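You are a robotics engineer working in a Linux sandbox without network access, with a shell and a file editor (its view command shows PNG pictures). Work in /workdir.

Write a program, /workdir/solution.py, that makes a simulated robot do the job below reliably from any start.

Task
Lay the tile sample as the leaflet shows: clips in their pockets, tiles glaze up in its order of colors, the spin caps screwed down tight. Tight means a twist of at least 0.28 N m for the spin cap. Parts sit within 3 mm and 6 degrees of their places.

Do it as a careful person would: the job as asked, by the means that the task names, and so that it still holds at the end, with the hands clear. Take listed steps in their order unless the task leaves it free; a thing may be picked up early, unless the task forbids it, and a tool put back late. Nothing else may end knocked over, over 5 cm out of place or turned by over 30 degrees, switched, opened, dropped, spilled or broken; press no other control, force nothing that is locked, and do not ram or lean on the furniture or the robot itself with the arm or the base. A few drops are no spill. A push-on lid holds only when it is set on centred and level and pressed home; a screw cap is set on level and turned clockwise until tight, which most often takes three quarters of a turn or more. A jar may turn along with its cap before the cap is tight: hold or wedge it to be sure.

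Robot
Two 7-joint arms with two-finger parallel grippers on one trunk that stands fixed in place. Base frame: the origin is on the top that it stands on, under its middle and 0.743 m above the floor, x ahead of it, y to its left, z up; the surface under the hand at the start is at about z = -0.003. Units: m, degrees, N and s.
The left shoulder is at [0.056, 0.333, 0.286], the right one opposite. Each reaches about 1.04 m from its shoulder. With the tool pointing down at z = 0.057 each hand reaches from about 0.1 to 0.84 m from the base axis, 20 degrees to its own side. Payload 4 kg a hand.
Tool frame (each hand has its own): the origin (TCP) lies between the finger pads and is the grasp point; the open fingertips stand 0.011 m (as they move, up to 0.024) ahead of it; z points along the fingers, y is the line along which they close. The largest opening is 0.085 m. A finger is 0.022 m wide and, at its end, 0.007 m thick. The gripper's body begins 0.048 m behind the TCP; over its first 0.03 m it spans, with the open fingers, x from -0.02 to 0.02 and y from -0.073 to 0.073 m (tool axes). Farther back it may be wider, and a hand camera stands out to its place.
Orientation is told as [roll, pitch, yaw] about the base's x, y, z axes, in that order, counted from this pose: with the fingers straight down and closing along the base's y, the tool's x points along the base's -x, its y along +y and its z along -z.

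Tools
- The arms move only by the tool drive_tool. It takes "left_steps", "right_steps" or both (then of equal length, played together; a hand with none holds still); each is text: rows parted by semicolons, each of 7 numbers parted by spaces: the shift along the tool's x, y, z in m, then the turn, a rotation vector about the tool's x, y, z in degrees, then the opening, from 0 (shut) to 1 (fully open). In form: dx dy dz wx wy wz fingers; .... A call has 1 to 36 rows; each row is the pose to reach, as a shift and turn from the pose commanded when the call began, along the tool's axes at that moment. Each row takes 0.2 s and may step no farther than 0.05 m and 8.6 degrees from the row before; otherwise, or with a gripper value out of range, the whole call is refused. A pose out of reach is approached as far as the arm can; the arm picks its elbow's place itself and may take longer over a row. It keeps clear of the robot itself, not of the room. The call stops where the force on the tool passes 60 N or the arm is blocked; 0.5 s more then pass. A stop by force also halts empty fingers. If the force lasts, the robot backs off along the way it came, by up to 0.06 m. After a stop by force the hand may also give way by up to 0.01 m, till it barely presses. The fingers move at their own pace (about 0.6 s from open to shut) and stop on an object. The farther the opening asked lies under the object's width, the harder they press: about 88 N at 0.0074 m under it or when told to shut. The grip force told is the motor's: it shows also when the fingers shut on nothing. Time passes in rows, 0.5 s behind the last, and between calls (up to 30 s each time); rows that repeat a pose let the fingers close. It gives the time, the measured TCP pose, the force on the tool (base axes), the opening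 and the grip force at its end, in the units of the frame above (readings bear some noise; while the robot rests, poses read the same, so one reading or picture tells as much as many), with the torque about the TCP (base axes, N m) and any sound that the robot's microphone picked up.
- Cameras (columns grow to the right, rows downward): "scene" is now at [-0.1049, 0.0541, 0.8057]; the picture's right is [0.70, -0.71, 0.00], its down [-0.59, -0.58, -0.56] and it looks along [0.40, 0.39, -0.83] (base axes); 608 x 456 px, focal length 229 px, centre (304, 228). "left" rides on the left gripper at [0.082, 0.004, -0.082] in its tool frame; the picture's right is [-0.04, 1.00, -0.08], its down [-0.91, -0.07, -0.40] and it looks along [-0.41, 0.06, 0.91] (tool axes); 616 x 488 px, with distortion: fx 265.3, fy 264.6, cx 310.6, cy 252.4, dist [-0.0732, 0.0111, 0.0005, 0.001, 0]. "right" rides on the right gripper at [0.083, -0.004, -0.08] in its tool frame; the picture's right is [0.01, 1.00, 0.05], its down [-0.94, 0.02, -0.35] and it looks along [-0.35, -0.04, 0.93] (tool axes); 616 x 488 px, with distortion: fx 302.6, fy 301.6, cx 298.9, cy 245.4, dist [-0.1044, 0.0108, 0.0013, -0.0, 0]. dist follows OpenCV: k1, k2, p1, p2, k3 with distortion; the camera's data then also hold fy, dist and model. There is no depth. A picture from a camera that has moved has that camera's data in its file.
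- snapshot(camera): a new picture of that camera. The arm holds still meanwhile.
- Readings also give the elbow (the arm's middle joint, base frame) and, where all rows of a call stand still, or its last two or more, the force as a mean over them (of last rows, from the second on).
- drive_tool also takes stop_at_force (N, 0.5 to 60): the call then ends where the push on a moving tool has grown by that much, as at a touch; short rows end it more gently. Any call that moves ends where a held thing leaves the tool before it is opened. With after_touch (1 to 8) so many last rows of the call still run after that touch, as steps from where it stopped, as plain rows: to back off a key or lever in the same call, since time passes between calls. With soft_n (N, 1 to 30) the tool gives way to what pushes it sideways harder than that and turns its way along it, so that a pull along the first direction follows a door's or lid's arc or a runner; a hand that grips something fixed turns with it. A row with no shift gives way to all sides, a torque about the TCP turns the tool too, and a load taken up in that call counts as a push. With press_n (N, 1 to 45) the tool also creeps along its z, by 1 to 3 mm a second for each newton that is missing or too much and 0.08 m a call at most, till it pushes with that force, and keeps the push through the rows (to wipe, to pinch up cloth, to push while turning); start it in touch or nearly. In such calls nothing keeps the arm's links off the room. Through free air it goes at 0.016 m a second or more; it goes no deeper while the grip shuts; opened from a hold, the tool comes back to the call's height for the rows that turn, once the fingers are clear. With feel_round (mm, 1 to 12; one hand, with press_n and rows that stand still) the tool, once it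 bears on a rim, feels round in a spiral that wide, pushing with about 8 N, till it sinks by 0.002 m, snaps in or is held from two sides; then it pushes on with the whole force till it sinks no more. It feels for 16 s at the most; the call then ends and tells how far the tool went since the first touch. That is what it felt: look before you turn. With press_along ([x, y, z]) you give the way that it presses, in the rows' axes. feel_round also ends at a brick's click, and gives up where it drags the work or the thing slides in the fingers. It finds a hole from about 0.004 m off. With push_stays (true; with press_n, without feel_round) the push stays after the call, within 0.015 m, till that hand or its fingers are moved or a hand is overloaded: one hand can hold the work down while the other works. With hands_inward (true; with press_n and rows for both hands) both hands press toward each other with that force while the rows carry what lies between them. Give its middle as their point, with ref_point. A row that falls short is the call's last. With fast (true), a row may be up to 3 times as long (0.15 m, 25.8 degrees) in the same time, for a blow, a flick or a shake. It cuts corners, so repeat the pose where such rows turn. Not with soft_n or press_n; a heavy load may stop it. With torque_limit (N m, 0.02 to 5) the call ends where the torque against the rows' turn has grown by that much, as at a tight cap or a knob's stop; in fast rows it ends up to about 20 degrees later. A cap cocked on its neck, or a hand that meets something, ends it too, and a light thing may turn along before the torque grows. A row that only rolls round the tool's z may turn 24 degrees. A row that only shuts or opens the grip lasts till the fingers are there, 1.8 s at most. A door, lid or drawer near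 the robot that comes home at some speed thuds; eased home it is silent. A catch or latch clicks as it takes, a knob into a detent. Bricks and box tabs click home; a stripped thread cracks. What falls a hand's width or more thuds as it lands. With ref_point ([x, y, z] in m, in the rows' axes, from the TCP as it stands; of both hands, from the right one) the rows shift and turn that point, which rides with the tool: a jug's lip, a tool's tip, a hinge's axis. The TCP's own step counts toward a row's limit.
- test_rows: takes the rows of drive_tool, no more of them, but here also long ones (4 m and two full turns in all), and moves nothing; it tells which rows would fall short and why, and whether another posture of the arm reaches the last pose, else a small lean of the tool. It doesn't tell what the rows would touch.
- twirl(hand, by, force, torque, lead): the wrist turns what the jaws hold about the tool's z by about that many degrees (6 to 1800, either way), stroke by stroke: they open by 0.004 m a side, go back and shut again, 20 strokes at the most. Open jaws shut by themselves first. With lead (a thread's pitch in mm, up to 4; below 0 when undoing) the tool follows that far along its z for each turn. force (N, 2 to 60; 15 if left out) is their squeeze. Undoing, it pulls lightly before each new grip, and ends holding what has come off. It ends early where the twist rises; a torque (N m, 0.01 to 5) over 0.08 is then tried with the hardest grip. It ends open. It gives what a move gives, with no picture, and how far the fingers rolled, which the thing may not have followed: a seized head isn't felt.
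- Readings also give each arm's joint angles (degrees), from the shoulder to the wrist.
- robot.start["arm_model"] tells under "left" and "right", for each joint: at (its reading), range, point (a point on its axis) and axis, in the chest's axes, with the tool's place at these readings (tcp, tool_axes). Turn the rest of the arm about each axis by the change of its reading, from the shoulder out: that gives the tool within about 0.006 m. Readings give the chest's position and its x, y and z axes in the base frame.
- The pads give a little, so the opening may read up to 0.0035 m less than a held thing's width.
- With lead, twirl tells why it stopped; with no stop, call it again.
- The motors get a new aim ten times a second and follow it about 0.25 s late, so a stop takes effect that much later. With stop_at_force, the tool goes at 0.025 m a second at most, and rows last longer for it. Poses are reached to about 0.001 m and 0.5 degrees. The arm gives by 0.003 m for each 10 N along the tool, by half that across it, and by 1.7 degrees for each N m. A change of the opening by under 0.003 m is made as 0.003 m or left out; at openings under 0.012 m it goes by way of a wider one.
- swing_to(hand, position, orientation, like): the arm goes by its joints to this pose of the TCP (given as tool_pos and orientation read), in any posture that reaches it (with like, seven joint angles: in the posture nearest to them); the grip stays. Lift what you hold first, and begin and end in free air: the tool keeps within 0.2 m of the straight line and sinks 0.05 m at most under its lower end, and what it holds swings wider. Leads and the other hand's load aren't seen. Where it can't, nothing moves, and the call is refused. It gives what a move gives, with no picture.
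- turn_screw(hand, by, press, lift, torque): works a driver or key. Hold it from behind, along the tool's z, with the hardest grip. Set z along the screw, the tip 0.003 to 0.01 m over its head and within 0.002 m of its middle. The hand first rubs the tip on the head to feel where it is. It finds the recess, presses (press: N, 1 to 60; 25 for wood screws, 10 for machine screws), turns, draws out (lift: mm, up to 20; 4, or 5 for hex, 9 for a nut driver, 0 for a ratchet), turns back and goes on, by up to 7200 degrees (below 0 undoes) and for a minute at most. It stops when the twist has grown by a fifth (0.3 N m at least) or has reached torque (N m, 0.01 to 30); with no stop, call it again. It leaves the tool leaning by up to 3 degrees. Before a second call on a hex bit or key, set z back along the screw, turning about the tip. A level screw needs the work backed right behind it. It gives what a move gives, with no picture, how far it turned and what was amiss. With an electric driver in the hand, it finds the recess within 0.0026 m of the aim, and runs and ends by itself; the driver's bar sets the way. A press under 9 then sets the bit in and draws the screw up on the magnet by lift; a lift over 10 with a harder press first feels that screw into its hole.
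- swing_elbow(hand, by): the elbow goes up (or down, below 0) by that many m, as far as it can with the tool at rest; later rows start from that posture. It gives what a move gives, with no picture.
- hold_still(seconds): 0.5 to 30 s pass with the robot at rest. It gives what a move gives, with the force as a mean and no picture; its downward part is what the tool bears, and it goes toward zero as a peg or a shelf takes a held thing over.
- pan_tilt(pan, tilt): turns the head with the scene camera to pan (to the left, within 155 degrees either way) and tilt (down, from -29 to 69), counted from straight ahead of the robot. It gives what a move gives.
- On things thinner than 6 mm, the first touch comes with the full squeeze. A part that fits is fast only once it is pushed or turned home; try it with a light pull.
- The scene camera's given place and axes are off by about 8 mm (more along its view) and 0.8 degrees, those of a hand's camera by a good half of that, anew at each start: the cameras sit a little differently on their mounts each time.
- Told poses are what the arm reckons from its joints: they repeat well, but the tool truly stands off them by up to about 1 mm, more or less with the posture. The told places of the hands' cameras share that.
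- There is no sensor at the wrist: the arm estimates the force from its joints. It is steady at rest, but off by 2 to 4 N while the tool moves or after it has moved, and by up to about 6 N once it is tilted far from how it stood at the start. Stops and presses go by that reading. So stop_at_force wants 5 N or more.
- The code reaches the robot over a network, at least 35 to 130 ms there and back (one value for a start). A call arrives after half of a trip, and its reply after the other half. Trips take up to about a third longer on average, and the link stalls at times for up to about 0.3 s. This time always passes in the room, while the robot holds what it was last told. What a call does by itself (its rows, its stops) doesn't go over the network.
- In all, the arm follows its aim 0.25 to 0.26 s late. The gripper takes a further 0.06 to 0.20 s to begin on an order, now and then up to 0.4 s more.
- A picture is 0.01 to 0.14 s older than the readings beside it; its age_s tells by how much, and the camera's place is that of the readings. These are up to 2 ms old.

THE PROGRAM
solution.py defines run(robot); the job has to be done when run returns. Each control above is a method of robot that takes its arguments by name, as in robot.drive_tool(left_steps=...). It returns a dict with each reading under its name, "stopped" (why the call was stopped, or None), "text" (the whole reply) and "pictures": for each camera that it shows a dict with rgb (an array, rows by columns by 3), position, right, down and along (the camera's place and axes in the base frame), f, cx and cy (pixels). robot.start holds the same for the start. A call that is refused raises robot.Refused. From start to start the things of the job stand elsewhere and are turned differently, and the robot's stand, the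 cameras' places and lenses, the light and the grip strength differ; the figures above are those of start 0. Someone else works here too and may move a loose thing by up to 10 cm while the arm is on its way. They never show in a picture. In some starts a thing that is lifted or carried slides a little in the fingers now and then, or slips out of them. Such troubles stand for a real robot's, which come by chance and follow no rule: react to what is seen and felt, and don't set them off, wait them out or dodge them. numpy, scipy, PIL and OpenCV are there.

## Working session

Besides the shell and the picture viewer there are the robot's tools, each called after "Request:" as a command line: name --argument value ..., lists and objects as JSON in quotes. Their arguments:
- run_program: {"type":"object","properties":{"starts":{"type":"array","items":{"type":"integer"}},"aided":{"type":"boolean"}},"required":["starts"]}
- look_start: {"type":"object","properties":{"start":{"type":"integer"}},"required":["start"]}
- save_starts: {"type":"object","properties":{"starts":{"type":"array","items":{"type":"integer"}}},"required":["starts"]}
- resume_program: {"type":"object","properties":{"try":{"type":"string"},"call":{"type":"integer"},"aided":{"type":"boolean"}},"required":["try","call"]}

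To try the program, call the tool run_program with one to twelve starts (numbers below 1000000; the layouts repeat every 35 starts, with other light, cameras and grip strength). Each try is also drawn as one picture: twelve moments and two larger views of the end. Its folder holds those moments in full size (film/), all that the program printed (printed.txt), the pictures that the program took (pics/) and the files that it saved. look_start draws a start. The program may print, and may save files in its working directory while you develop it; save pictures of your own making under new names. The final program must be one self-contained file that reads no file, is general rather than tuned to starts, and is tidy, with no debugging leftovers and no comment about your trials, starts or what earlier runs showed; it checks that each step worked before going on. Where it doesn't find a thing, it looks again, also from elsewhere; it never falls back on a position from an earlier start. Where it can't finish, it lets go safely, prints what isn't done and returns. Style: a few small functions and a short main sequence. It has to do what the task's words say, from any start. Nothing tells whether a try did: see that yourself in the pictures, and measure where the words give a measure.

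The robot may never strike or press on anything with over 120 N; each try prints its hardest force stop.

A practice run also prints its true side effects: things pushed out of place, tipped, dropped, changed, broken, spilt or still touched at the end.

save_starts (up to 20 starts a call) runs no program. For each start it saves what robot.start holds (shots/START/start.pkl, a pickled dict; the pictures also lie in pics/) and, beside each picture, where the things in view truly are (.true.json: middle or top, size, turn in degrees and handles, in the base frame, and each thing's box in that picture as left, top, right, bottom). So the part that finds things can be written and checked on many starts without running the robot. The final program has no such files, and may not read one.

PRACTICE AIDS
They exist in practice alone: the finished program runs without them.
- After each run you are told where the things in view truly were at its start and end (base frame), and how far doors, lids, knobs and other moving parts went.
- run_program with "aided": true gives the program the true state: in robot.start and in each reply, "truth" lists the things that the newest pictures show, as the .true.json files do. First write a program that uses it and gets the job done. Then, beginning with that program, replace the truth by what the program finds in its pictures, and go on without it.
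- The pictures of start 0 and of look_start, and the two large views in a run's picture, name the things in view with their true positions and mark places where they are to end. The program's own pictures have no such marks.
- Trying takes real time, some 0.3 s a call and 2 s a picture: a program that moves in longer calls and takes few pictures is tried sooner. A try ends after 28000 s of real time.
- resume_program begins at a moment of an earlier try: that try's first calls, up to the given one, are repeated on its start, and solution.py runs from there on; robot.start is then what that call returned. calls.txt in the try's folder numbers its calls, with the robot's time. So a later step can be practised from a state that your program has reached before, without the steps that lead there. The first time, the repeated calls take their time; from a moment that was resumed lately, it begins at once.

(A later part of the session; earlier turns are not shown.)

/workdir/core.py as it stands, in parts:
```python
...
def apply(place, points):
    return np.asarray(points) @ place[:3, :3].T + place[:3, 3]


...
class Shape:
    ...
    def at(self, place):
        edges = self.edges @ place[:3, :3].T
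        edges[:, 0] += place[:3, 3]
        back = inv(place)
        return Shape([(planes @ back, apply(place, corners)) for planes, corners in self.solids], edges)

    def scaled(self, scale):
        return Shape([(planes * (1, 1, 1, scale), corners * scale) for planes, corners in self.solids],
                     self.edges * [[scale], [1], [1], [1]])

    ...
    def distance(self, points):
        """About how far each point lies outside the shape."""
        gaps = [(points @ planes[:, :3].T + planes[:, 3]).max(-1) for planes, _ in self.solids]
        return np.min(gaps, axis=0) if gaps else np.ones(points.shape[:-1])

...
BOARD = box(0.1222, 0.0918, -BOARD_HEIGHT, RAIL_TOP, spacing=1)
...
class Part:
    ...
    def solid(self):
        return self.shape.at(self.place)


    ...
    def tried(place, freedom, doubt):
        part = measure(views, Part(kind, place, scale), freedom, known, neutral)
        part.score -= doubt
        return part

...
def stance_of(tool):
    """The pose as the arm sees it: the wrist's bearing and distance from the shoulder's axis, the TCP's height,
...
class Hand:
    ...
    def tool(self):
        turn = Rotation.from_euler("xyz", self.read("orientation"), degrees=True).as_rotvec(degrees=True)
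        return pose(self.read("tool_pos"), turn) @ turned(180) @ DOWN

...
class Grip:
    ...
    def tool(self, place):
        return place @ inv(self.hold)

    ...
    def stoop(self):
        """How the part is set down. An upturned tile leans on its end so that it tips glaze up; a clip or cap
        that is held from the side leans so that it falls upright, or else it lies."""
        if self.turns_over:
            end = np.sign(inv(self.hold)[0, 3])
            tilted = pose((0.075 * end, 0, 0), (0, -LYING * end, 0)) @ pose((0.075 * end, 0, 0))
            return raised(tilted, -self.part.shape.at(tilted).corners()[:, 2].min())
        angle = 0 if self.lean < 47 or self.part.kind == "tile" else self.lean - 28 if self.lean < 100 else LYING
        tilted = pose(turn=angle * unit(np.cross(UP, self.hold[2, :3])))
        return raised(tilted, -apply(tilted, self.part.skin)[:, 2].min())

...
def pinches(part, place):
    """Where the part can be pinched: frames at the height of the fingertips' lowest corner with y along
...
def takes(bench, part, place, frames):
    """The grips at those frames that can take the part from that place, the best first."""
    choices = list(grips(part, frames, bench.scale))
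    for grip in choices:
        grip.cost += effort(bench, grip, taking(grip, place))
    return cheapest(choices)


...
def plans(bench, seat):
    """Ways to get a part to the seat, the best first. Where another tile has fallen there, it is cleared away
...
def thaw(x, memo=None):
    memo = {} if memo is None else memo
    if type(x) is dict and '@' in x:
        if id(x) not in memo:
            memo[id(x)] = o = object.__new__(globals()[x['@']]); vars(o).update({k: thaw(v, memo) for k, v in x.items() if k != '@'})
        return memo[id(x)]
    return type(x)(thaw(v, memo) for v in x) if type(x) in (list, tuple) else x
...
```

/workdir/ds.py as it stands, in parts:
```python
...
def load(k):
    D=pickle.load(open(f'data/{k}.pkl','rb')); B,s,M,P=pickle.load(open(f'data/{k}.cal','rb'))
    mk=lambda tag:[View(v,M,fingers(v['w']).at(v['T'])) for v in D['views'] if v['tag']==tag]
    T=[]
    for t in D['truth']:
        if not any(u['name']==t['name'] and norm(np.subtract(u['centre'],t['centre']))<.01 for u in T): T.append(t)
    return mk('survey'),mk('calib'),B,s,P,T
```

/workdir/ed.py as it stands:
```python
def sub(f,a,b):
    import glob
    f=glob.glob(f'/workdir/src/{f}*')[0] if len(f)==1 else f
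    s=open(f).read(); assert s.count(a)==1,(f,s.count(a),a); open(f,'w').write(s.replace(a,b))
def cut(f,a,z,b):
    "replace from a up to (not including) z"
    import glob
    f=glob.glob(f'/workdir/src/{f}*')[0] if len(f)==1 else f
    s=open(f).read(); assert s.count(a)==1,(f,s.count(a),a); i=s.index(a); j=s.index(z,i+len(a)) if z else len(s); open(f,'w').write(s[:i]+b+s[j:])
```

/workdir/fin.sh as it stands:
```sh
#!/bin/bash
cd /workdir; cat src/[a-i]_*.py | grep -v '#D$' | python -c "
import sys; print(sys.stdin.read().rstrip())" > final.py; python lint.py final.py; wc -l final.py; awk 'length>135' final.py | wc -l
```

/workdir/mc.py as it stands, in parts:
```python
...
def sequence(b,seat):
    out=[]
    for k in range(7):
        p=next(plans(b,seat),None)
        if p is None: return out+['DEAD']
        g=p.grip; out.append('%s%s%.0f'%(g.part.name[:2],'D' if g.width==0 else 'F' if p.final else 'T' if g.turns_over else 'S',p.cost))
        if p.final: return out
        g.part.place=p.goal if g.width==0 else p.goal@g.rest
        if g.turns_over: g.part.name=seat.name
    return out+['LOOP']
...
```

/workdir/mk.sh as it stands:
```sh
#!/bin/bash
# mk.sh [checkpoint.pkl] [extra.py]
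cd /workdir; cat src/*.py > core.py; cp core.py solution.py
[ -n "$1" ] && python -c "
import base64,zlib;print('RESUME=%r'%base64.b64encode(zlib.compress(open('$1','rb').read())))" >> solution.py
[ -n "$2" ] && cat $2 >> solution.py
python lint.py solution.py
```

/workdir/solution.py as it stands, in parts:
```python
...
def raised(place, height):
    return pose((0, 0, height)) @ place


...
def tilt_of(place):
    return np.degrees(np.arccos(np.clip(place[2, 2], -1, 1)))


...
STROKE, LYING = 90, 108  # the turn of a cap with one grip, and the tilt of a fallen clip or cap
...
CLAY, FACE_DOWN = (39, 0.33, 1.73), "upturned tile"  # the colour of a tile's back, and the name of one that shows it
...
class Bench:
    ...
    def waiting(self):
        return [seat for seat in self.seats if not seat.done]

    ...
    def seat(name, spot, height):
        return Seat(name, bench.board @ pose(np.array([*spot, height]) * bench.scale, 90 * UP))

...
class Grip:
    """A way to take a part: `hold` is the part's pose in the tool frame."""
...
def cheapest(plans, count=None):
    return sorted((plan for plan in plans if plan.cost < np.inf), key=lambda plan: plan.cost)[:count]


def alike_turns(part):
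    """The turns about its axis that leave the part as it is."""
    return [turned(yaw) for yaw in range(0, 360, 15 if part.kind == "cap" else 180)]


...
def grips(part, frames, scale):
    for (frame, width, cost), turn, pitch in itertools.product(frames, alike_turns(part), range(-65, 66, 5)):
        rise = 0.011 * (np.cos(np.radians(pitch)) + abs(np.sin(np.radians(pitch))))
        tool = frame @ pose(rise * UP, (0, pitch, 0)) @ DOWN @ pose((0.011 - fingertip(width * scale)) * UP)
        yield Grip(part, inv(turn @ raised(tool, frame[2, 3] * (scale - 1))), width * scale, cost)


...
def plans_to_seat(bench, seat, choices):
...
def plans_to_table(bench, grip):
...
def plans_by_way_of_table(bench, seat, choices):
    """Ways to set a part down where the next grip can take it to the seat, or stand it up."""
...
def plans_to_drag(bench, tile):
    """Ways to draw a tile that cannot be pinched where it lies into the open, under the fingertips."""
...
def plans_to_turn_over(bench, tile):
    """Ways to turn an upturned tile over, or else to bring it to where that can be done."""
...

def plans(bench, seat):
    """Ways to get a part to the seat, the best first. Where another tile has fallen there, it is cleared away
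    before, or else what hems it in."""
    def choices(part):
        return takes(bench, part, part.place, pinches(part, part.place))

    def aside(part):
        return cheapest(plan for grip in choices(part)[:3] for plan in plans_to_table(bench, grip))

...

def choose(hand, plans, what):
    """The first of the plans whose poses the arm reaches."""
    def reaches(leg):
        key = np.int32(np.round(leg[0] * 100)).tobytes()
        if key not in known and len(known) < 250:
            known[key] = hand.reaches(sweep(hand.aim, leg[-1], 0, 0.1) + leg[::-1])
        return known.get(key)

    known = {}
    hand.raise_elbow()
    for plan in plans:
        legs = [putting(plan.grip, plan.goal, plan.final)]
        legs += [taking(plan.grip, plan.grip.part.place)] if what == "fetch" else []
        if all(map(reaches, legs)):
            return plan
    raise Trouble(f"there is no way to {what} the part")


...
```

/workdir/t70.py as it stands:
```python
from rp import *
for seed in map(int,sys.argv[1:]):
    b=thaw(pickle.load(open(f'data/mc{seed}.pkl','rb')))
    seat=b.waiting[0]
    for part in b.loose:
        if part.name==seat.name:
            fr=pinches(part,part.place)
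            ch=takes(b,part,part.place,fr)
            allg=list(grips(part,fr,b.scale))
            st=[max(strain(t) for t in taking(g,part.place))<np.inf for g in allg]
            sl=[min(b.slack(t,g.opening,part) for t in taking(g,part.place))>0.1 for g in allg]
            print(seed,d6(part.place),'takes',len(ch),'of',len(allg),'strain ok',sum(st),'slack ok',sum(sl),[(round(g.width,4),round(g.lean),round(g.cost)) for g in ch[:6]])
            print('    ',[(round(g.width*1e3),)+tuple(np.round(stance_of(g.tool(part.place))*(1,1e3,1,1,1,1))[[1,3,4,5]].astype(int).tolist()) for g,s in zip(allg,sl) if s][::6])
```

```bash
cd /workdir && sleep 100; pgrep -f mc.py; mkdir -p mcd && mv data/mc*.pkl mcd/ && sed -i "s#data/mc#mcd/mc#" mc.py t70.py && python t70.py 18 34 90 98 42 51 91 2 11
```

```text
17134
18 [290.49 489.79   5.29  79.35 -86.54 -62.88] takes 0 of 972 strain ok 330 slack ok 3 []
     [(12, 181, 81, -42, 7)]
34 [154.28 172.9   12.71 105.74 -25.31 -18.39] takes 0 of 972 strain ok 793 slack ok 18 []
     [(29, 243, -140, -40, 48), (29, 173, -116, -29, 14), (29, 165, 110, -7, -2)]
90 [233.72 404.45  12.11  36.41 127.19  92.41] takes 0 of 972 strain ok 719 slack ok 23 []
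     [(12, 478, -167, -14, 61), (12, 479, -167, -14, 61), (26, 108, 88, 27, -1), (26, 137, -128, 9, -7)]
98 [293.85 224.98  14.12  83.17  81.06  58.89] takes 0 of 972 strain ok 727 slack ok 17 []
     [(28, 99, 91, 47, 1), (28, 171, 35, 10, -14), (28, 150, -139, 15, -17)]
42 [185.61 463.46  15.29 107.65  -9.94  -7.22] takes 0 of 972 strain ok 171 slack ok 0 []
     []
51 [ 209.71  -41.88    9.13 -121.23   35.03   98.17] takes 16 of 972 strain ok 360 slack ok 16 [(np.float64(0.032), 115, 8), (np.float64(0.032), 120, 9), (np.float64(0.032), 125, 9), (np.float64(0.032), 130, 9), (np.float64(0.032), 135, 10), (np.float64(0.032), 140, 12)]
     [(32, 464, 30, -7, 11), (32, 596, 23, -17, 40), (32, 534, -154, -12, 25)]
91 [484.43 344.97  12.19  71.08  82.38 -57.56] takes 0 of 972 strain ok 604 slack ok 0 []
     []
2 [ 66.23  81.75   9.71  28.4  132.16  96.02] takes 0 of 972 strain ok 165 slack ok 8 []
     [(12, 109, 80, -42, 8), (12, 115, -110, -45, 17)]
11 [136.55 281.71   8.38 100.62  59.66 -81.48] takes 0 of 972 strain ok 782 slack ok 0 []
     []
```

```bash
cd /workdir && mv data/mc*.pkl mcd/ 2>/dev/null; grep -l "PLAN" runs/*/printed.txt | wc -l; grep -H "PLAN fetch clip STAGE" runs/*/printed.txt | cut -c1-220 | awk -F: '{c[$1]++; l[$1]=$0} END{for(k in c) print c[k], l[k]}' | sort -k2 | tail -50
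```

```text
15
1 runs/023_start21/printed.txt:PLAN fetch clip STAGE 0.6 5.2 w 0.0026 pitch -20 [1.5 312.0 47.2 -2.7 -1.0 -20.0] [-42.3 296.1 47.2 62.3 17.7 -9.3] 311.8 real 267
```

```bash
cd /workdir && cp -r src src_v41 && cat ed.py | head -30 && python - <<'E'
from ed import *
sub('h','''    for (frame, width, cost), turn, pitch in itertools.product(frames, alike_turns(part), range(-65, 66, 5)):
''','''    most = 90 if tilt_of(part.place) > 45 else 65
    for (frame, width, cost), turn, pitch in itertools.product(frames, alike_turns(part), range(-most, most + 1, 5)):
''')
sub('h','self.lean - 28 if self.lean < 100 else LYING','self.lean - 28 if self.lean < 68 else LYING')
E
./mk.sh >/dev/null; cp final_v40.py solution.py
cat > t71.py <<'E'
from mc import *
for seed in map(int,sys.argv[1:]):
    b=thaw(pickle.load(open(f'mcd/mc{seed}.pkl','rb')))
    t0=time.time(); print(seed,*sequence(b,b.waiting[0]),'%.0fs'%(time.time()-t0),flush=True)
E
sed -i 's/^        if p.final: return out/        b.tried.append(g.tool(g.part.place))\n        if p.final: return out/' mc.py
python t71.py 18 34 90 98 42 51 91 2 11 27 67 3 10 19 26 35 43 50
```

```text
def sub(f,a,b):
    import glob
    f=glob.glob(f'/workdir/src/{f}*')[0] if len(f)==1 else f
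    s=open(f).read(); assert s.count(a)==1,(f,s.count(a),a); open(f,'w').write(s.replace(a,b))
def cut(f,a,z,b):
    "replace from a up to (not including) z"
    import glob
    f=glob.glob(f'/workdir/src/{f}*')[0] if len(f)==1 else f
    s=open(f).read(); assert s.count(a)==1,(f,s.count(a),a); i=s.index(a); j=s.index(z,i+len(a)) if z else len(s); open(f,'w').write(s[:i]+b+s[j:])
18 DEAD 3s
34 clS22 clS16 clS19 clS19 clS16 clS15 clS15 LOOP 121s
90 clS17 clS17 clS15 clS14 clS17 clS15 clS18 LOOP 126s
98 clS17 clS17 clS16 clS15 clS18 clS16 clS19 LOOP 112s
42 DEAD 2s
51 clS8 clS8 clS10 clS8 clS10 clS8 clS10 LOOP 81s
91 DEAD 4s
2 clS29 clS15 clS14 clS16 clS14 clS16 clS14 LOOP 96s
11 DEAD 5s
27 DEAD 4s
67 DEAD 3s
Still running in the background as job /tmp/bash_jobs.1000/a13f64653081 (pid 17482).
```

```bash
cd /workdir && kill -- -$(cat /tmp/bash_jobs.1000/a13f64653081/pid); cat > t72.py <<'E'
from mc import *
seed=int(sys.argv[1])
b=thaw(pickle.load(open(f'mcd/mc{seed}.pkl','rb'))); seat=b.waiting[0]
for k in range(3):
    ps=list(itertools.islice(plans(b,seat),400)); seen=set()
    for p in ps:
        if p.grip not in seen:
            seen.add(p.grip); g=p.grip; print(k,'w%.0f lean %.0f gcost %.1f cost %.1f'%(g.width*1e3,g.lean,g.cost,p.cost),p.final,np.round(stance_of(g.tool(g.part.place))*(1,1e3,1e3,1,1,1)))
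    g=ps[0].grip; ch=takes(b,g.part,g.part.place,pinches(g.part,g.part.place)); print('  takes',[(round(g.width*1e3),round(g.lean),round(g.cost,1)) for g in ch])
    p=ps[0]; g=p.grip; b.tried.append(g.tool(g.part.place)); g.part.place=p.goal@g.rest
E
timeout 550 python t72.py 34 | sed 's/np.float64//g'
```

```text
0 w13 lean 90 gcost 9.3 cost 22.1 False [-81. 267.  30. 145.  10.  15.]
0 w13 lean 90 gcost 9.2 cost 22.1 False [-81. 266.  26. 144.  10.  15.]
0 w29 lean 90 gcost 11.1 cost 25.2 False [-79. 252.  24. -38.  11.  14.]
0 w13 lean 90 gcost 10.3 cost 26.9 False [-62. 362.  28. -51.  -1.  30.]
0 w13 lean 85 gcost 12.3 cost 29.2 False [-65. 378.  27. -49.   1.  34.]
0 w13 lean 85 gcost 14.5 cost 27.2 False [-84. 289.  25. 148.  12.  19.]
0 w13 lean 75 gcost 19.4 cost 37.1 False [-71. 409.  25. -45.   5.  41.]
  takes [(13, 90, (9.2)), (13, 90, (9.3)), (13, 90, (10.3)), (29, 90, (11.1)), (13, 90, (12.2)), (13, 85, (12.3)), (13, 90, (14.2)), (29, 90, (14.5)), (13, 85, (14.5)), (13, 90, (14.6)), (13, 85, (15.0)), (13, 80, (15.1)), (13, 85, (16.4)), (13, 80, (19.3)), (13, 75, (19.4)), (13, 75, (23.8))]
1 w13 lean 85 gcost 4.0 cost 16.4 False [-52. 290.  29. -78. -22.  -5.]
1 w13 lean 85 gcost 4.0 cost 16.5 False [-52. 291.  25. -78. -22.  -5.]
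1 w13 lean 90 gcost 4.2 cost 16.8 False [-57. 297.  30. -73. -17.  -5.]
1 w29 lean 90 gcost 9.2 cost 22.0 False [-61. 304.  24. -69. -17.  -6.]
1 w13 lean 35 gcost 21.6 cost 27.0 True [ -16.  310.   20. -114.  -67.   29.]
1 w13 lean 40 gcost 15.1 cost 29.7 True [ -18.  306.   21. -112.  -63.   26.]
1 w13 lean 40 gcost 16.5 cost 31.0 True [ -18.  306.   17. -112.  -63.   25.]
1 w13 lean 90 gcost 17.1 cost 33.4 False [-53. 436.  28. -81. -22.  21.]
1 w13 lean 75 gcost 5.5 cost 19.4 False [-42. 284.  27.  92. -33.  -1.]
1 w13 lean 65 gcost 7.9 cost 13.2 False [-33. 286.  26. -97. -43.   5.]
1 w13 lean 55 gcost 10.1 cost 15.5 False [ -26.  293.   24. -104.  -51.   13.]
1 w13 lean 45 gcost 12.5 cost 24.5 False [ -20.  302.   22. -110.  -59.   22.]
1 w29 lean 100 gcost 13.5 cost 25.8 False [-70. 328.  25. -60.  -7.  -4.]
1 w13 lean 85 gcost 17.5 cost 34.1 False [-50. 430.  27. -83. -26.  22.]
1 w13 lean 75 gcost 21.7 cost 39.5 False [-43. 421.  25.  92. -33.  24.]
  takes [(13, 85, (4.0)), (13, 85, (4.0)), (13, 90, (4.2)), (13, 90, (4.6)), (13, 80, (4.7)), (13, 80, (4.7)), (13, 80, (5.4)), (13, 80, (5.4)), (13, 85, (5.4)), (13, 85, (5.5)), (13, 75, (5.5)), (13, 75, (5.5)), (13, 90, (5.5)), (13, 90, (5.6)), (13, 70, (5.7)), (13, 75, (5.7)), (13, 75, (5.8)), (13, 70, (6.2)), (13, 70, (6.8)), (13, 70, (6.9)), (13, 65, (7.9)), (13, 65, (8.1)), (13, 60, (9.0)), (29, 90, (9.2)), (13, 60, (9.3)), (13, 65, (9.3)), (13, 55, (10.1)), (13, 55, (10.4)), (29, 95, (10.5)), (13, 50, (11.3)), (13, 50, (11.5)), (29, 90, (11.5)), (13, 65, (12.1)), (13, 45, (12.5)), (13, 45, (12.8)), (29, 95, (13.1)), (29, 100, (13.5)), (13, 40, (15.1)), (29, 100, (16.5)), (13, 40, (16.5)), (13, 90, (17.1)), (13, 85, (17.5)), (13, 80, (18.3)), (13, 90, (18.3)), (13, 85, (18.4)), (13, 80, (18.7)), (13, 35, (21.6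)), (13, 75, (21.7)), (13, 75, (21.7))]
2 w13 lean 80 gcost 5.4 cost 19.3 False [-47. 286.  28.  97. -28.  -3.]
2 w13 lean 80 gcost 5.4 cost 19.3 False [-47. 286.  24.  97. -28.  -4.]
2 w13 lean 85 gcost 5.4 cost 19.3 False [-52. 290.  29. 102. -22.  -5.]
2 w29 lean 90 gcost 11.2 cost 24.0 False [-61. 304.  24. -69. -17.  -6.]
2 w13 lean 35 gcost 21.6 cost 27.0 True [ -16.  310.   20. -114.  -67.   29.]
2 w13 lean 40 gcost 15.1 cost 29.7 True [ -18.  306.   21. -112.  -63.   26.]
2 w13 lean 40 gcost 16.5 cost 31.0 True [ -18.  306.   17. -112.  -63.   25.]
2 w13 lean 90 gcost 17.1 cost 33.5 False [-53. 436.  28. -81. -22.  21.]
2 w13 lean 75 gcost 5.5 cost 19.4 False [-42. 284.  27.  92. -33.  -1.]
2 w13 lean 90 gcost 5.5 cost 19.6 False [-57. 297.  30. 107. -17.  -5.]
2 w13 lean 65 gcost 7.9 cost 13.2 False [-33. 286.  26. -97. -43.   5.]
2 w13 lean 55 gcost 10.1 cost 15.5 False [ -26.  293.   24. -104.  -51.   13.]
2 w13 lean 45 gcost 12.5 cost 24.5 False [ -20.  302.   22. -110.  -59.   22.]
2 w29 lean 100 gcost 13.5 cost 25.8 False [-70. 328.  25. -60.  -7.  -4.]
2 w13 lean 85 gcost 17.5 cost 34.3 False [-50. 430.  27. -83. -26.  22.]
2 w13 lean 75 gcost 21.7 cost 39.5 False [-43. 421.  25.  92. -33.  24.]
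  takes [(13, 80, (5.4)), (13, 80, (5.4)), (13, 85, (5.4)), (13, 85, (5.5)), (13, 75, (5.5)), (13, 75, (5.5)), (13, 90, (5.5)), (13, 90, (5.6)), (13, 70, (5.7)), (13, 85, (6.0)), (13, 85, (6.0)), (13, 90, (6.2)), (13, 70, (6.2)), (13, 90, (6.6)), (13, 80, (6.7)), (13, 80, (6.7)), (13, 75, (7.7)), (13, 75, (7.8)), (13, 65, (7.9)), (13, 65, (8.1)), (13, 70, (8.8)), (13, 70, (8.9)), (13, 60, (9.0)), (13, 60, (9.3)), (13, 65, (9.3)), (13, 55, (10.1)), (13, 55, (10.4)), (29, 90, (11.2)), (13, 50, (11.3)), (13, 50, (11.5)), (29, 90, (11.5)), (13, 65, (12.1)), (29, 95, (12.5)), (13, 45, (12.5)), (13, 45, (12.8)), (29, 95, (13.1)), (29, 100, (13.5)), (13, 40, (15.1)), (29, 100, (16.5)), (13, 40, (16.5)), (13, 90, (17.1)), (13, 85, (17.5)), (13, 80, (18.3)), (13, 90, (18.3)), (13, 85, (18.4)), (13, 80, (18.7)), (13, 35, (21.6)), (13, 75, (21.7)), (13, 75, (21.7))]
```

```bash
cd /workdir && python - <<'E'
from ed import *
sub('h','''        yield Grip(part, inv(turn @ raised(tool, frame[2, 3] * (scale - 1))), width * scale, cost)
''','''        yield Grip(part, inv(turn @ raised(tool, frame[2, 3] * (scale - 1))), width * scale, cost + 12 * (abs(pitch) > 65))
''')
E
./mk.sh >/dev/null; cp final_v40.py solution.py
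export OMP_NUM_THREADS=1 OPENBLAS_NUM_THREADS=1
(python t71.py 18 34 90 98 42 51 91 2 11 27 67 3 10 19 > o3.txt 2>&1 &  python t71.py 26 35 43 50 66 74 75 82 83 99 106 107 114 115 122 123 > o4.txt 2>&1; wait); cat o3.txt o4.txt
```

```text
18 DEAD 3s
34 clS34 clS13 clF2 29s
90 clS29 clS12 clF0 31s
98 clS29 clS14 clF2 29s
42 DEAD 2s
51 clS16 clS15 clS18 clS7 clF0 41s
91 DEAD 3s
2 clS41 clS14 clF0 22s
11 DEAD 5s
27 DEAD 4s
67 DEAD 3s
3 clS7 clF0 13s
10 clS22 clS14 clF0 25s
19 clS17 clS8 clF0 21s
26 clS10 clF0 14s
35 clS18 clS11 clF2 31s
43 clS19 clS10 clF0 18s
50 clS23 clS10 clF0 21s
66 clS14 clF1 15s
74 clS19 clS10 clF0 23s
75 clS11 clF0 9s
82 clS22 clS22 clS15 clF1 52s
83 clS12 clF1 16s
99 clS16 clS7 clF1 22s
106 clS18 clS10 clF0 23s
107 clS9 clF2 10s
114 clS17 clF1 14s
115 clS11 clF0 11s
122 clS10 clF0 12s
123 clS23 clS9 clF1 19s
```

```bash
cd /workdir && cat > t73.py <<'E'
from mc import *
for seed in map(int,sys.argv[1:]):
    b=thaw(pickle.load(open(f'mcd/mc{seed}.pkl','rb')))
    part=next(p for p in b.loose if p.name=='clip'); pts=apply(part.place,part.skin)
    print(seed,[(o.name,round(float(o.solid.distance(pts).min())*1e3)) for o in b.parts if o is not part and o.solid.distance(pts).min()<.08],'board',round(BOARD.scaled(b.scale).at(b.board).distance(pts).min()*1e3),'clutter',round(b.clutter.query(pts)[0].min()*1e3),'stand',round(b.stand.distance(pts).min()*1e3))
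E
python t73.py 18 42 91 11 27 67
```

```text
18 [('clip', 66), ('orange tile', 40), ('blue tile', 11)] board 16 clutter 459 stand 170
42 [('green tile', 67)] board 6 clutter 468 stand 248
91 [('clip', 56)] board 2 clutter 273 stand 1
11 [('cap', 16)] board 84 clutter 314 stand 319
27 [] board 143 clutter 377 stand 384
67 [('cap', 52)] board 145 clutter 419 stand 367
```

```bash
cd /workdir && sed -n 9,21p src/e_parts.py && python - <<'E'
from ed import *
cut('h','def plans(bench, seat):','def choose(hand, plans, what):','''def plans_to_set_aside(bench, part):
    choices = takes(bench, part, part.place, pinches(part, part.place))
    return cheapest(plan for grip in choices[:3] for plan in plans_to_table(bench, grip))


def plans_to_make_room(bench, part):
    """Ways to clear away the loose parts that hem this one in."""
    for other in bench.loose:
        if other is not part and other.solid.distance(apply(part.place, part.skin)).min() < 0.02:
            yield from plans_to_set_aside(bench, other)


def plans_to_bring(bench, seat, parts):
    """Ways to bring one of these parts to the seat, or nearer to it. Those that take long to work out come last."""
    options = [takes(bench, part, part.place, pinches(part, part.place)) for part in parts]
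    for tile in (part for part in bench.loose if part.name == FACE_DOWN and not any(options)):
        yield from plans_to_turn_over(bench, tile)
        yield from plans_to_make_room(bench, tile)
    found, spare = list(plans_to_seat(bench, seat, itertools.chain(*options))), []
    for tile in (part for part in parts if part.kind == "tile"):
        found += plans_to_drag(bench, tile) if all(grip.cost > 4 for grip in options[0]) else []
    for option in filter(None, options):
        if all(plan.cost > option[0].cost + 3 for plan in found):
            found += plans_by_way_of_table(bench, seat, option)
        else:
            spare.append(option)
    yield from cheapest(found)
    yield from cheapest(plan for option in spare for plan in plans_by_way_of_table(bench, seat, option))
    varied = {(grip.part, grip.width, round(grip.lean) // 10): grip for option in options for grip in option[::-1]}
    for grip in cheapest(varied.values()):
        yield from cheapest(plans_by_way_of_table(bench, seat, [grip]), 20)
    for part in parts:
        yield from plans_to_make_room(bench, part)


def plans(bench, seat):
    """Ways to get a part to the seat, the best first. Where another tile has fallen there, it is cleared away before."""
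    near = [part for part in bench.loose if part.solid.distance(seat.place[None, :3, 3])[0] < 0.045]
    for tile in (part for part in near if part.kind == "tile" and part.name != seat.name):
        yield from plans_to_set_aside(bench, tile)
        yield from cheapest(plans_to_drag(bench, tile))
        yield from plans_to_make_room(bench, tile)
        if tile.solid.distance(seat.place[None, :3, 3])[0] < 0.015:
            return
    fitting = [part for part in bench.loose if part.name == seat.name]
    yield from plans_to_bring(bench, seat, [part for part in fitting if part in near] or fitting)


''')
E
./mk.sh >/dev/null; cp final_v40.py solution.py
export OMP_NUM_THREADS=1 OPENBLAS_NUM_THREADS=1
(python t71.py 18 4 12 20 28 36 5 13 21 6 7 1 9 > o3.txt 2>&1 &  python t71.py 17 25 33 0 > o4.txt 2>&1; wait); cat o3.txt o4.txt; grep -h "^\(4\|12\|20\|28\|36\|5\|13\|21\|6\|7\|1\|9\|17\|25\|33\|0\) " o1.txt
```

```text
class Part:
    """A clip, tile or cap. Its pose has its origin in the middle of its underside."""

    def __init__(self, kind, place, scale):
        self.kind, self.name, self.place, self.shape = kind, kind, place, SHAPES[kind].scaled(scale)
        self.score, self.colour = 0, None
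        self.skin = np.vstack([self.shape.edges[:, 0], self.shape.edges[:, 0] * (1, 1, 0)])

    @property
    def solid(self):
        return self.shape.at(self.place)


18 blS0 clS41 clS16 clF2 26s
4 upS10 upT13 blF4 15s
12 upS8 upT13 whF0 15s
20 upT17 whF0 7s
28 upT14 blF1 8s
36 upS7 upT12 grF0 13s
5 blF1 4s
13 blF4 4s
21 blS9 blF5 10s
6 caF0 5s
7 clF0 1s
1 caS9 caF0 62s
9 caS7 caF0 72s
17 caS10 caF1 55s
25 caS9 caF0 70s
33 caS18 caS8 caF1 83s
0 caS29 caS9 caF0 222s
0 1004 cap180 [194.0, -98.0] r448 room8 caS29 caS9 caF0 252s
1 116 caplie [479.0, 236.0] r429 room9 caS9 caF0 49s
4 1001 tileflip [459.0, 581.0] r471 room6 upS10 upT13 blF4 16s
5 1000 tile [480.0, 634.0] r518 room88 blF1 4s
6 111 capup [141.0, -57.0] r396 room37 caF0 5s
7 1006 clipup [250.0, -56.0] r430 room61 clF0 1s
9 111 caplie [397.0, -256.0] r676 room51 caS7 caF0 59s
12 134 tileflip [321.0, 254.0] r272 room7 upS8 upT13 whF0 15s
13 1005 tile [346.0, 649.0] r428 room73 blF4 5s
17 1001 caplie [256.0, 151.0] r266 room89 caS10 caF1 46s
20 1005 tileflip [32.0, 547.0] r219 room79 upT17 whF0 7s
21 138 tile [483.0, 607.0] r505 room4 blS9 blF5 11s
25 129 caplie [138.0, -113.0] r450 room52 caS9 caF0 59s
28 137 tileflip [339.0, 559.0] r361 room100 upT14 blF1 9s
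33 1005 caplie [166.0, 447.0] r158 room23 caS18 caS8 caF1 64s
36 110 tileflip [632.0, 373.0] r574 room13 upS7 upT12 grF0 15s
```

```bash
cd /workdir && ./fin.sh && cp final.py solution.py && cp final.py final_v42.py && rm -rf src_v42 && cp -r src src_v42 && wc -l solution.py && diff final_v40.py solution.py; pgrep -fa python | head; df -h /workdir | tail -1
```

```text
1655 final.py
0
1655 solution.py
597d596
<             core = 0.6 * part.solid.edges[:, 0] + 0.4 * part.solid.corners().mean(0)
598a598,600
>             if part.score <= 0.5 or len(alike) == sum(kind in name for name in wanted):
>                 break
>             core = 0.6 * part.solid.edges[:, 0] + 0.4 * part.solid.corners().mean(0)
602,603c604,605
<                 part.name, needed = FACE_DOWN, len(alike) < sum(kind in name for name in wanted)
<             if part.score > 0.5 and apart and needed:
---
>                 part.name, needed = FACE_DOWN, True
>             if apart and needed:
1045a1048,1051
>     def lean(self):
>         return tilt_of(self.hold @ DOWN)
> 
>     @property
1059,1060c1065
<         lean = tilt_of(self.hold @ DOWN)
<         angle = 0 if lean < 47 or self.part.kind == "tile" else lean - 28 if lean < 100 else LYING
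---
>         angle = 0 if self.lean < 47 or self.part.kind == "tile" else self.lean - 28 if self.lean < 68 else LYING
1095c1100,1101
<     for (frame, width, cost), turn, pitch in itertools.product(frames, alike_turns(part), range(-65, 66, 5)):
---
>     most = 90 if tilt_of(part.place) > 45 else 65
>     for (frame, width, cost), turn, pitch in itertools.product(frames, alike_turns(part), range(-most, most + 1, 5)):
1098c1104
<         yield Grip(part, inv(turn @ raised(tool, frame[2, 3] * (scale - 1))), width * scale, cost)
---
>         yield Grip(part, inv(turn @ raised(tool, frame[2, 3] * (scale - 1))), width * scale, cost + 12 * (abs(pitch) > 65))
1236,1254c1242,1257
< def plans(bench, seat):
<     """Ways to get a part to the seat, the best first. Where another tile has fallen there, it is cleared away
<     before, or else what hems it in."""
<     def choices(part):
<         return takes(bench, part, part.place, pinches(part, part.place))
< 
<     def aside(part):
<         return cheapest(plan for grip in choices(part)[:3] for plan in plans_to_table(bench, grip))
< 
<     near = [part for part in bench.loose if part.solid.distance(seat.place[None, :3, 3])[0] < 0.045]
<     for tile in (part for part in near if part.kind == "tile" and part.name != seat.name):
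<         yield from aside(tile)
<         yield from cheapest(plans_to_drag(bench, tile))
<         for part in bench.loose:
<             yield from aside(part) if part is not tile and tile.solid.distance(part.solid.corners()).min() < 0.02 else []
<         if tile.solid.distance(seat.place[None, :3, 3])[0] < 0.015:
<             return
<     options = [choices(part) for part in [part for part in near if part.name == seat.name] or bench.loose if part.name == seat.name]
<     for tile in (part for part in bench.loose if part.name == FACE_DOWN and not options):
---
> def plans_to_set_aside(bench, part):
>     choices = takes(bench, part, part.place, pinches(part, part.place))
>     return cheapest(plan for grip in choices[:3] for plan in plans_to_table(bench, grip))
> 
> 
> def plans_to_make_room(bench, part):
>     """Ways to clear away the loose parts that hem this one in."""
>     for other in bench.loose:
>         if other is not part and other.solid.distance(apply(part.place, part.skin)).min() < 0.02:
>             yield from plans_to_set_aside(bench, other)
> 
> 
> def plans_to_bring(bench, seat, parts):
>     """Ways to bring one of these parts to the seat, or nearer to it. Those that take long to work out come last."""
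>     options = [takes(bench, part, part.place, pinches(part, part.place)) for part in parts]
>     for tile in (part for part in bench.loose if part.name == FACE_DOWN and not any(options)):
1255a1259
>         yield from plans_to_make_room(bench, tile)
1257c1261
<     for tile in (part for part in bench.loose if part.kind == "tile" and part.name == seat.name):
---
>     for tile in (part for part in parts if part.kind == "tile"):
1265a1270,1287
>     varied = {(grip.part, grip.width, round(grip.lean) // 10): grip for option in options for grip in option[::-1]}
>     for grip in cheapest(varied.values()):
>         yield from cheapest(plans_by_way_of_table(bench, seat, [grip]), 20)
>     for part in parts:
>         yield from plans_to_make_room(bench, part)
> 
> 
> def plans(bench, seat):
>     """Ways to get a part to the seat, the best first. Where another tile has fallen there, it is cleared away before."""
>     near = [part for part in bench.loose if part.solid.distance(seat.place[None, :3, 3])[0] < 0.045]
>     for tile in (part for part in near if part.kind == "tile" and part.name != seat.name):
>         yield from plans_to_set_aside(bench, tile)
>         yield from cheapest(plans_to_drag(bench, tile))
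>         yield from plans_to_make_room(bench, tile)
>         if tile.solid.distance(seat.place[None, :3, 3])[0] < 0.015:
>             return
>     fitting = [part for part in bench.loose if part.name == seat.name]
>     yield from plans_to_bring(bench, seat, [part for part in fitting if part in near] or fitting)
/dev/vda        252G   13G   69G  16% /
```

Request:
run_program --starts '[1030,1033]'

```text
start 1030: the program ran to its end; ended at 2403 s after 1636 calls; force stops 0; side effects: none; picture: runs/058_start1030/film.png
truly, at the start (base frame, m): green sample tile middle [0.163, 0.45, 0.004], turned 85.0 degrees; white sample tile middle [0.296, 0.47, 0.004], turned 80.0 degrees; orange sample tile middle [0.474, 0.553, 0.004], turned -72.0 degrees; blue sample tile middle [0.415, 0.477, 0.004], turned -83.0 degrees; leveling clip middle [0.156, 0.315, 0.021], turned -178.0 degrees; leveling clip middle [0.241, -0.004, 0.021], turned 177.0 degrees; leveling clip middle [0.422, 0.125, 0.021], turned 166.0 degrees; spin cap middle [0.442, 0.022, 0.011], turned -28.0 degrees; spin cap middle [0.282, 0.144, 0.011], turned 25.0 degrees; spin cap middle [0.34, 0.058, 0.011], turned 123.0 degrees; gooseneck spout middle [0.473, -0.118, 0.106], turned 180.0 degrees; soap pump middle [0.37, -0.151, 0.044], turned -160.0 degrees; blue valve cartridge middle [0.308, -0.172, 0.038], turned -90.0 degrees; red valve cartridge middle [0.248, -0.171, 0.038], turned -90.0 degrees; tile leaflet middle [0.633, 0.282, 0.134], turned -90.0 degrees; bonnet nut middle [0.313, -0.304, 0.007], turned -67.0 degrees
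truly, at the end (base frame, m): green sample tile middle [0.443, 0.282, 0.018], turned -90.0 degrees; white sample tile middle [0.39, 0.283, 0.018], turned -89.0 degrees; orange sample tile middle [0.338, 0.283, 0.018], turned 89.0 degrees; blue sample tile middle [0.286, 0.284, 0.018], turned 90.0 degrees; leveling clip middle [0.312, 0.323, 0.033], turned 90.0 degrees; leveling clip middle [0.364, 0.244, 0.033], turned 87.0 degrees; leveling clip middle [0.417, 0.322, 0.033], turned 87.0 degrees; spin cap middle [0.312, 0.323, 0.035], turned 74.0 degrees; spin cap middle [0.417, 0.322, 0.035], turned -151.0 degrees; spin cap middle [0.364, 0.244, 0.035], turned -77.0 degrees; tile leaflet middle [0.633, 0.282, 0.134], turned -90.0 degrees; spout ring middle [0.261, -0.711, 0.009], turned -90.0 degrees; trim bell middle [0.351, -0.712, 0.016], turned -90.0 degrees
Looking again, as stopped in row 20 (left hand): the held thing left the tool; the commanded pose is now the measured one.
Looking again, as stopped in row 7 (left hand): the held thing left the tool; the commanded pose is now the measured one.
Looking again, as stopped in row 7 (left hand): the held thing left the tool; the commanded pose is now the measured one.
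Looking again, as stopped in row 6 (left hand): the held thing left the tool; the commanded pose is now the measured one.
The tile sample is laid and the caps are tight.

start 1033: the program ran to its end; ended at 1942 s after 1417 calls; force stops 0; side effects: none; picture: runs/058_start1033/film.png
truly, at the start (base frame, m): green sample tile middle [0.089, 0.218, 0.004], turned -25.0 degrees; white sample tile middle [0.384, 0.293, 0.004], turned -100.0 degrees; orange sample tile middle [0.294, 0.218, 0.004], turned -102.0 degrees; blue sample tile middle [0.473, 0.272, 0.004], turned -93.0 degrees; leveling clip middle [0.361, -0.099, 0.021], turned 12.0 degrees; leveling clip middle [0.243, -0.2, 0.021], turned -12.0 degrees; leveling clip middle [0.44, -0.095, 0.021], turned 109.0 degrees; spin cap middle [0.27, -0.324, 0.011], turned 26.0 degrees; spin cap middle [0.096, -0.148, 0.011], turned 63.0 degrees; spin cap middle [0.33, -0.176, 0.011], turned 78.0 degrees; gooseneck spout middle [0.461, -0.358, 0.107], turned 180.0 degrees; tile leaflet middle [0.623, 0.041, 0.137], turned -90.0 degrees; soap pump middle [0.358, -0.39, 0.044], turned -160.0 degrees; blue valve cartridge middle [0.296, -0.411, 0.038], turned -90.0 degrees; red valve cartridge middle [0.236, -0.411, 0.038], turned -90.0 degrees
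truly, at the end (base frame, m): green sample tile middle [0.43, 0.043, 0.017], turned -90.0 degrees; white sample tile middle [0.38, 0.043, 0.017], turned -89.0 degrees; orange sample tile middle [0.33, 0.044, 0.017], turned -91.0 degrees; blue sample tile middle [0.28, 0.045, 0.017], turned -90.0 degrees; leveling clip middle [0.305, 0.081, 0.032], turned -94.0 degrees; leveling clip middle [0.354, 0.006, 0.032], turned -93.0 degrees; leveling clip middle [0.405, 0.08, 0.032], turned 87.0 degrees; spin cap middle [0.305, 0.081, 0.034], turned 42.0 degrees; spin cap middle [0.354, 0.006, 0.034], turned 85.0 degrees; spin cap middle [0.405, 0.08, 0.034], turned 93.0 degrees; tile leaflet middle [0.623, 0.041, 0.137], turned -90.0 degrees; bonnet nut middle [0.289, -0.568, 0.007], turned -63.0 degrees; red valve cartridge middle [0.236, -0.411, 0.038], turned -90.0 degrees; blue valve cartridge middle [0.296, -0.411, 0.038], turned -90.0 degrees; soap pump middle [0.358, -0.39, 0.044], turned -160.0 degrees; gooseneck spout middle [0.461, -0.358, 0.107], turned 180.0 degrees
Looking again, as the white tile is not where it was.
Looking again, as stopped in row 7 (left hand): the held thing left the tool; the commanded pose is now the measured one.
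The tile sample is laid and the caps are tight.
```

```bash
cd /workdir && cmp solution.py final_v42.py && echo same; ls runs | tail -4; pgrep -fa "mc.py\|t7" | head
```

```text
same
057_start1033
057_start1034
058_start1030
058_start1033
```

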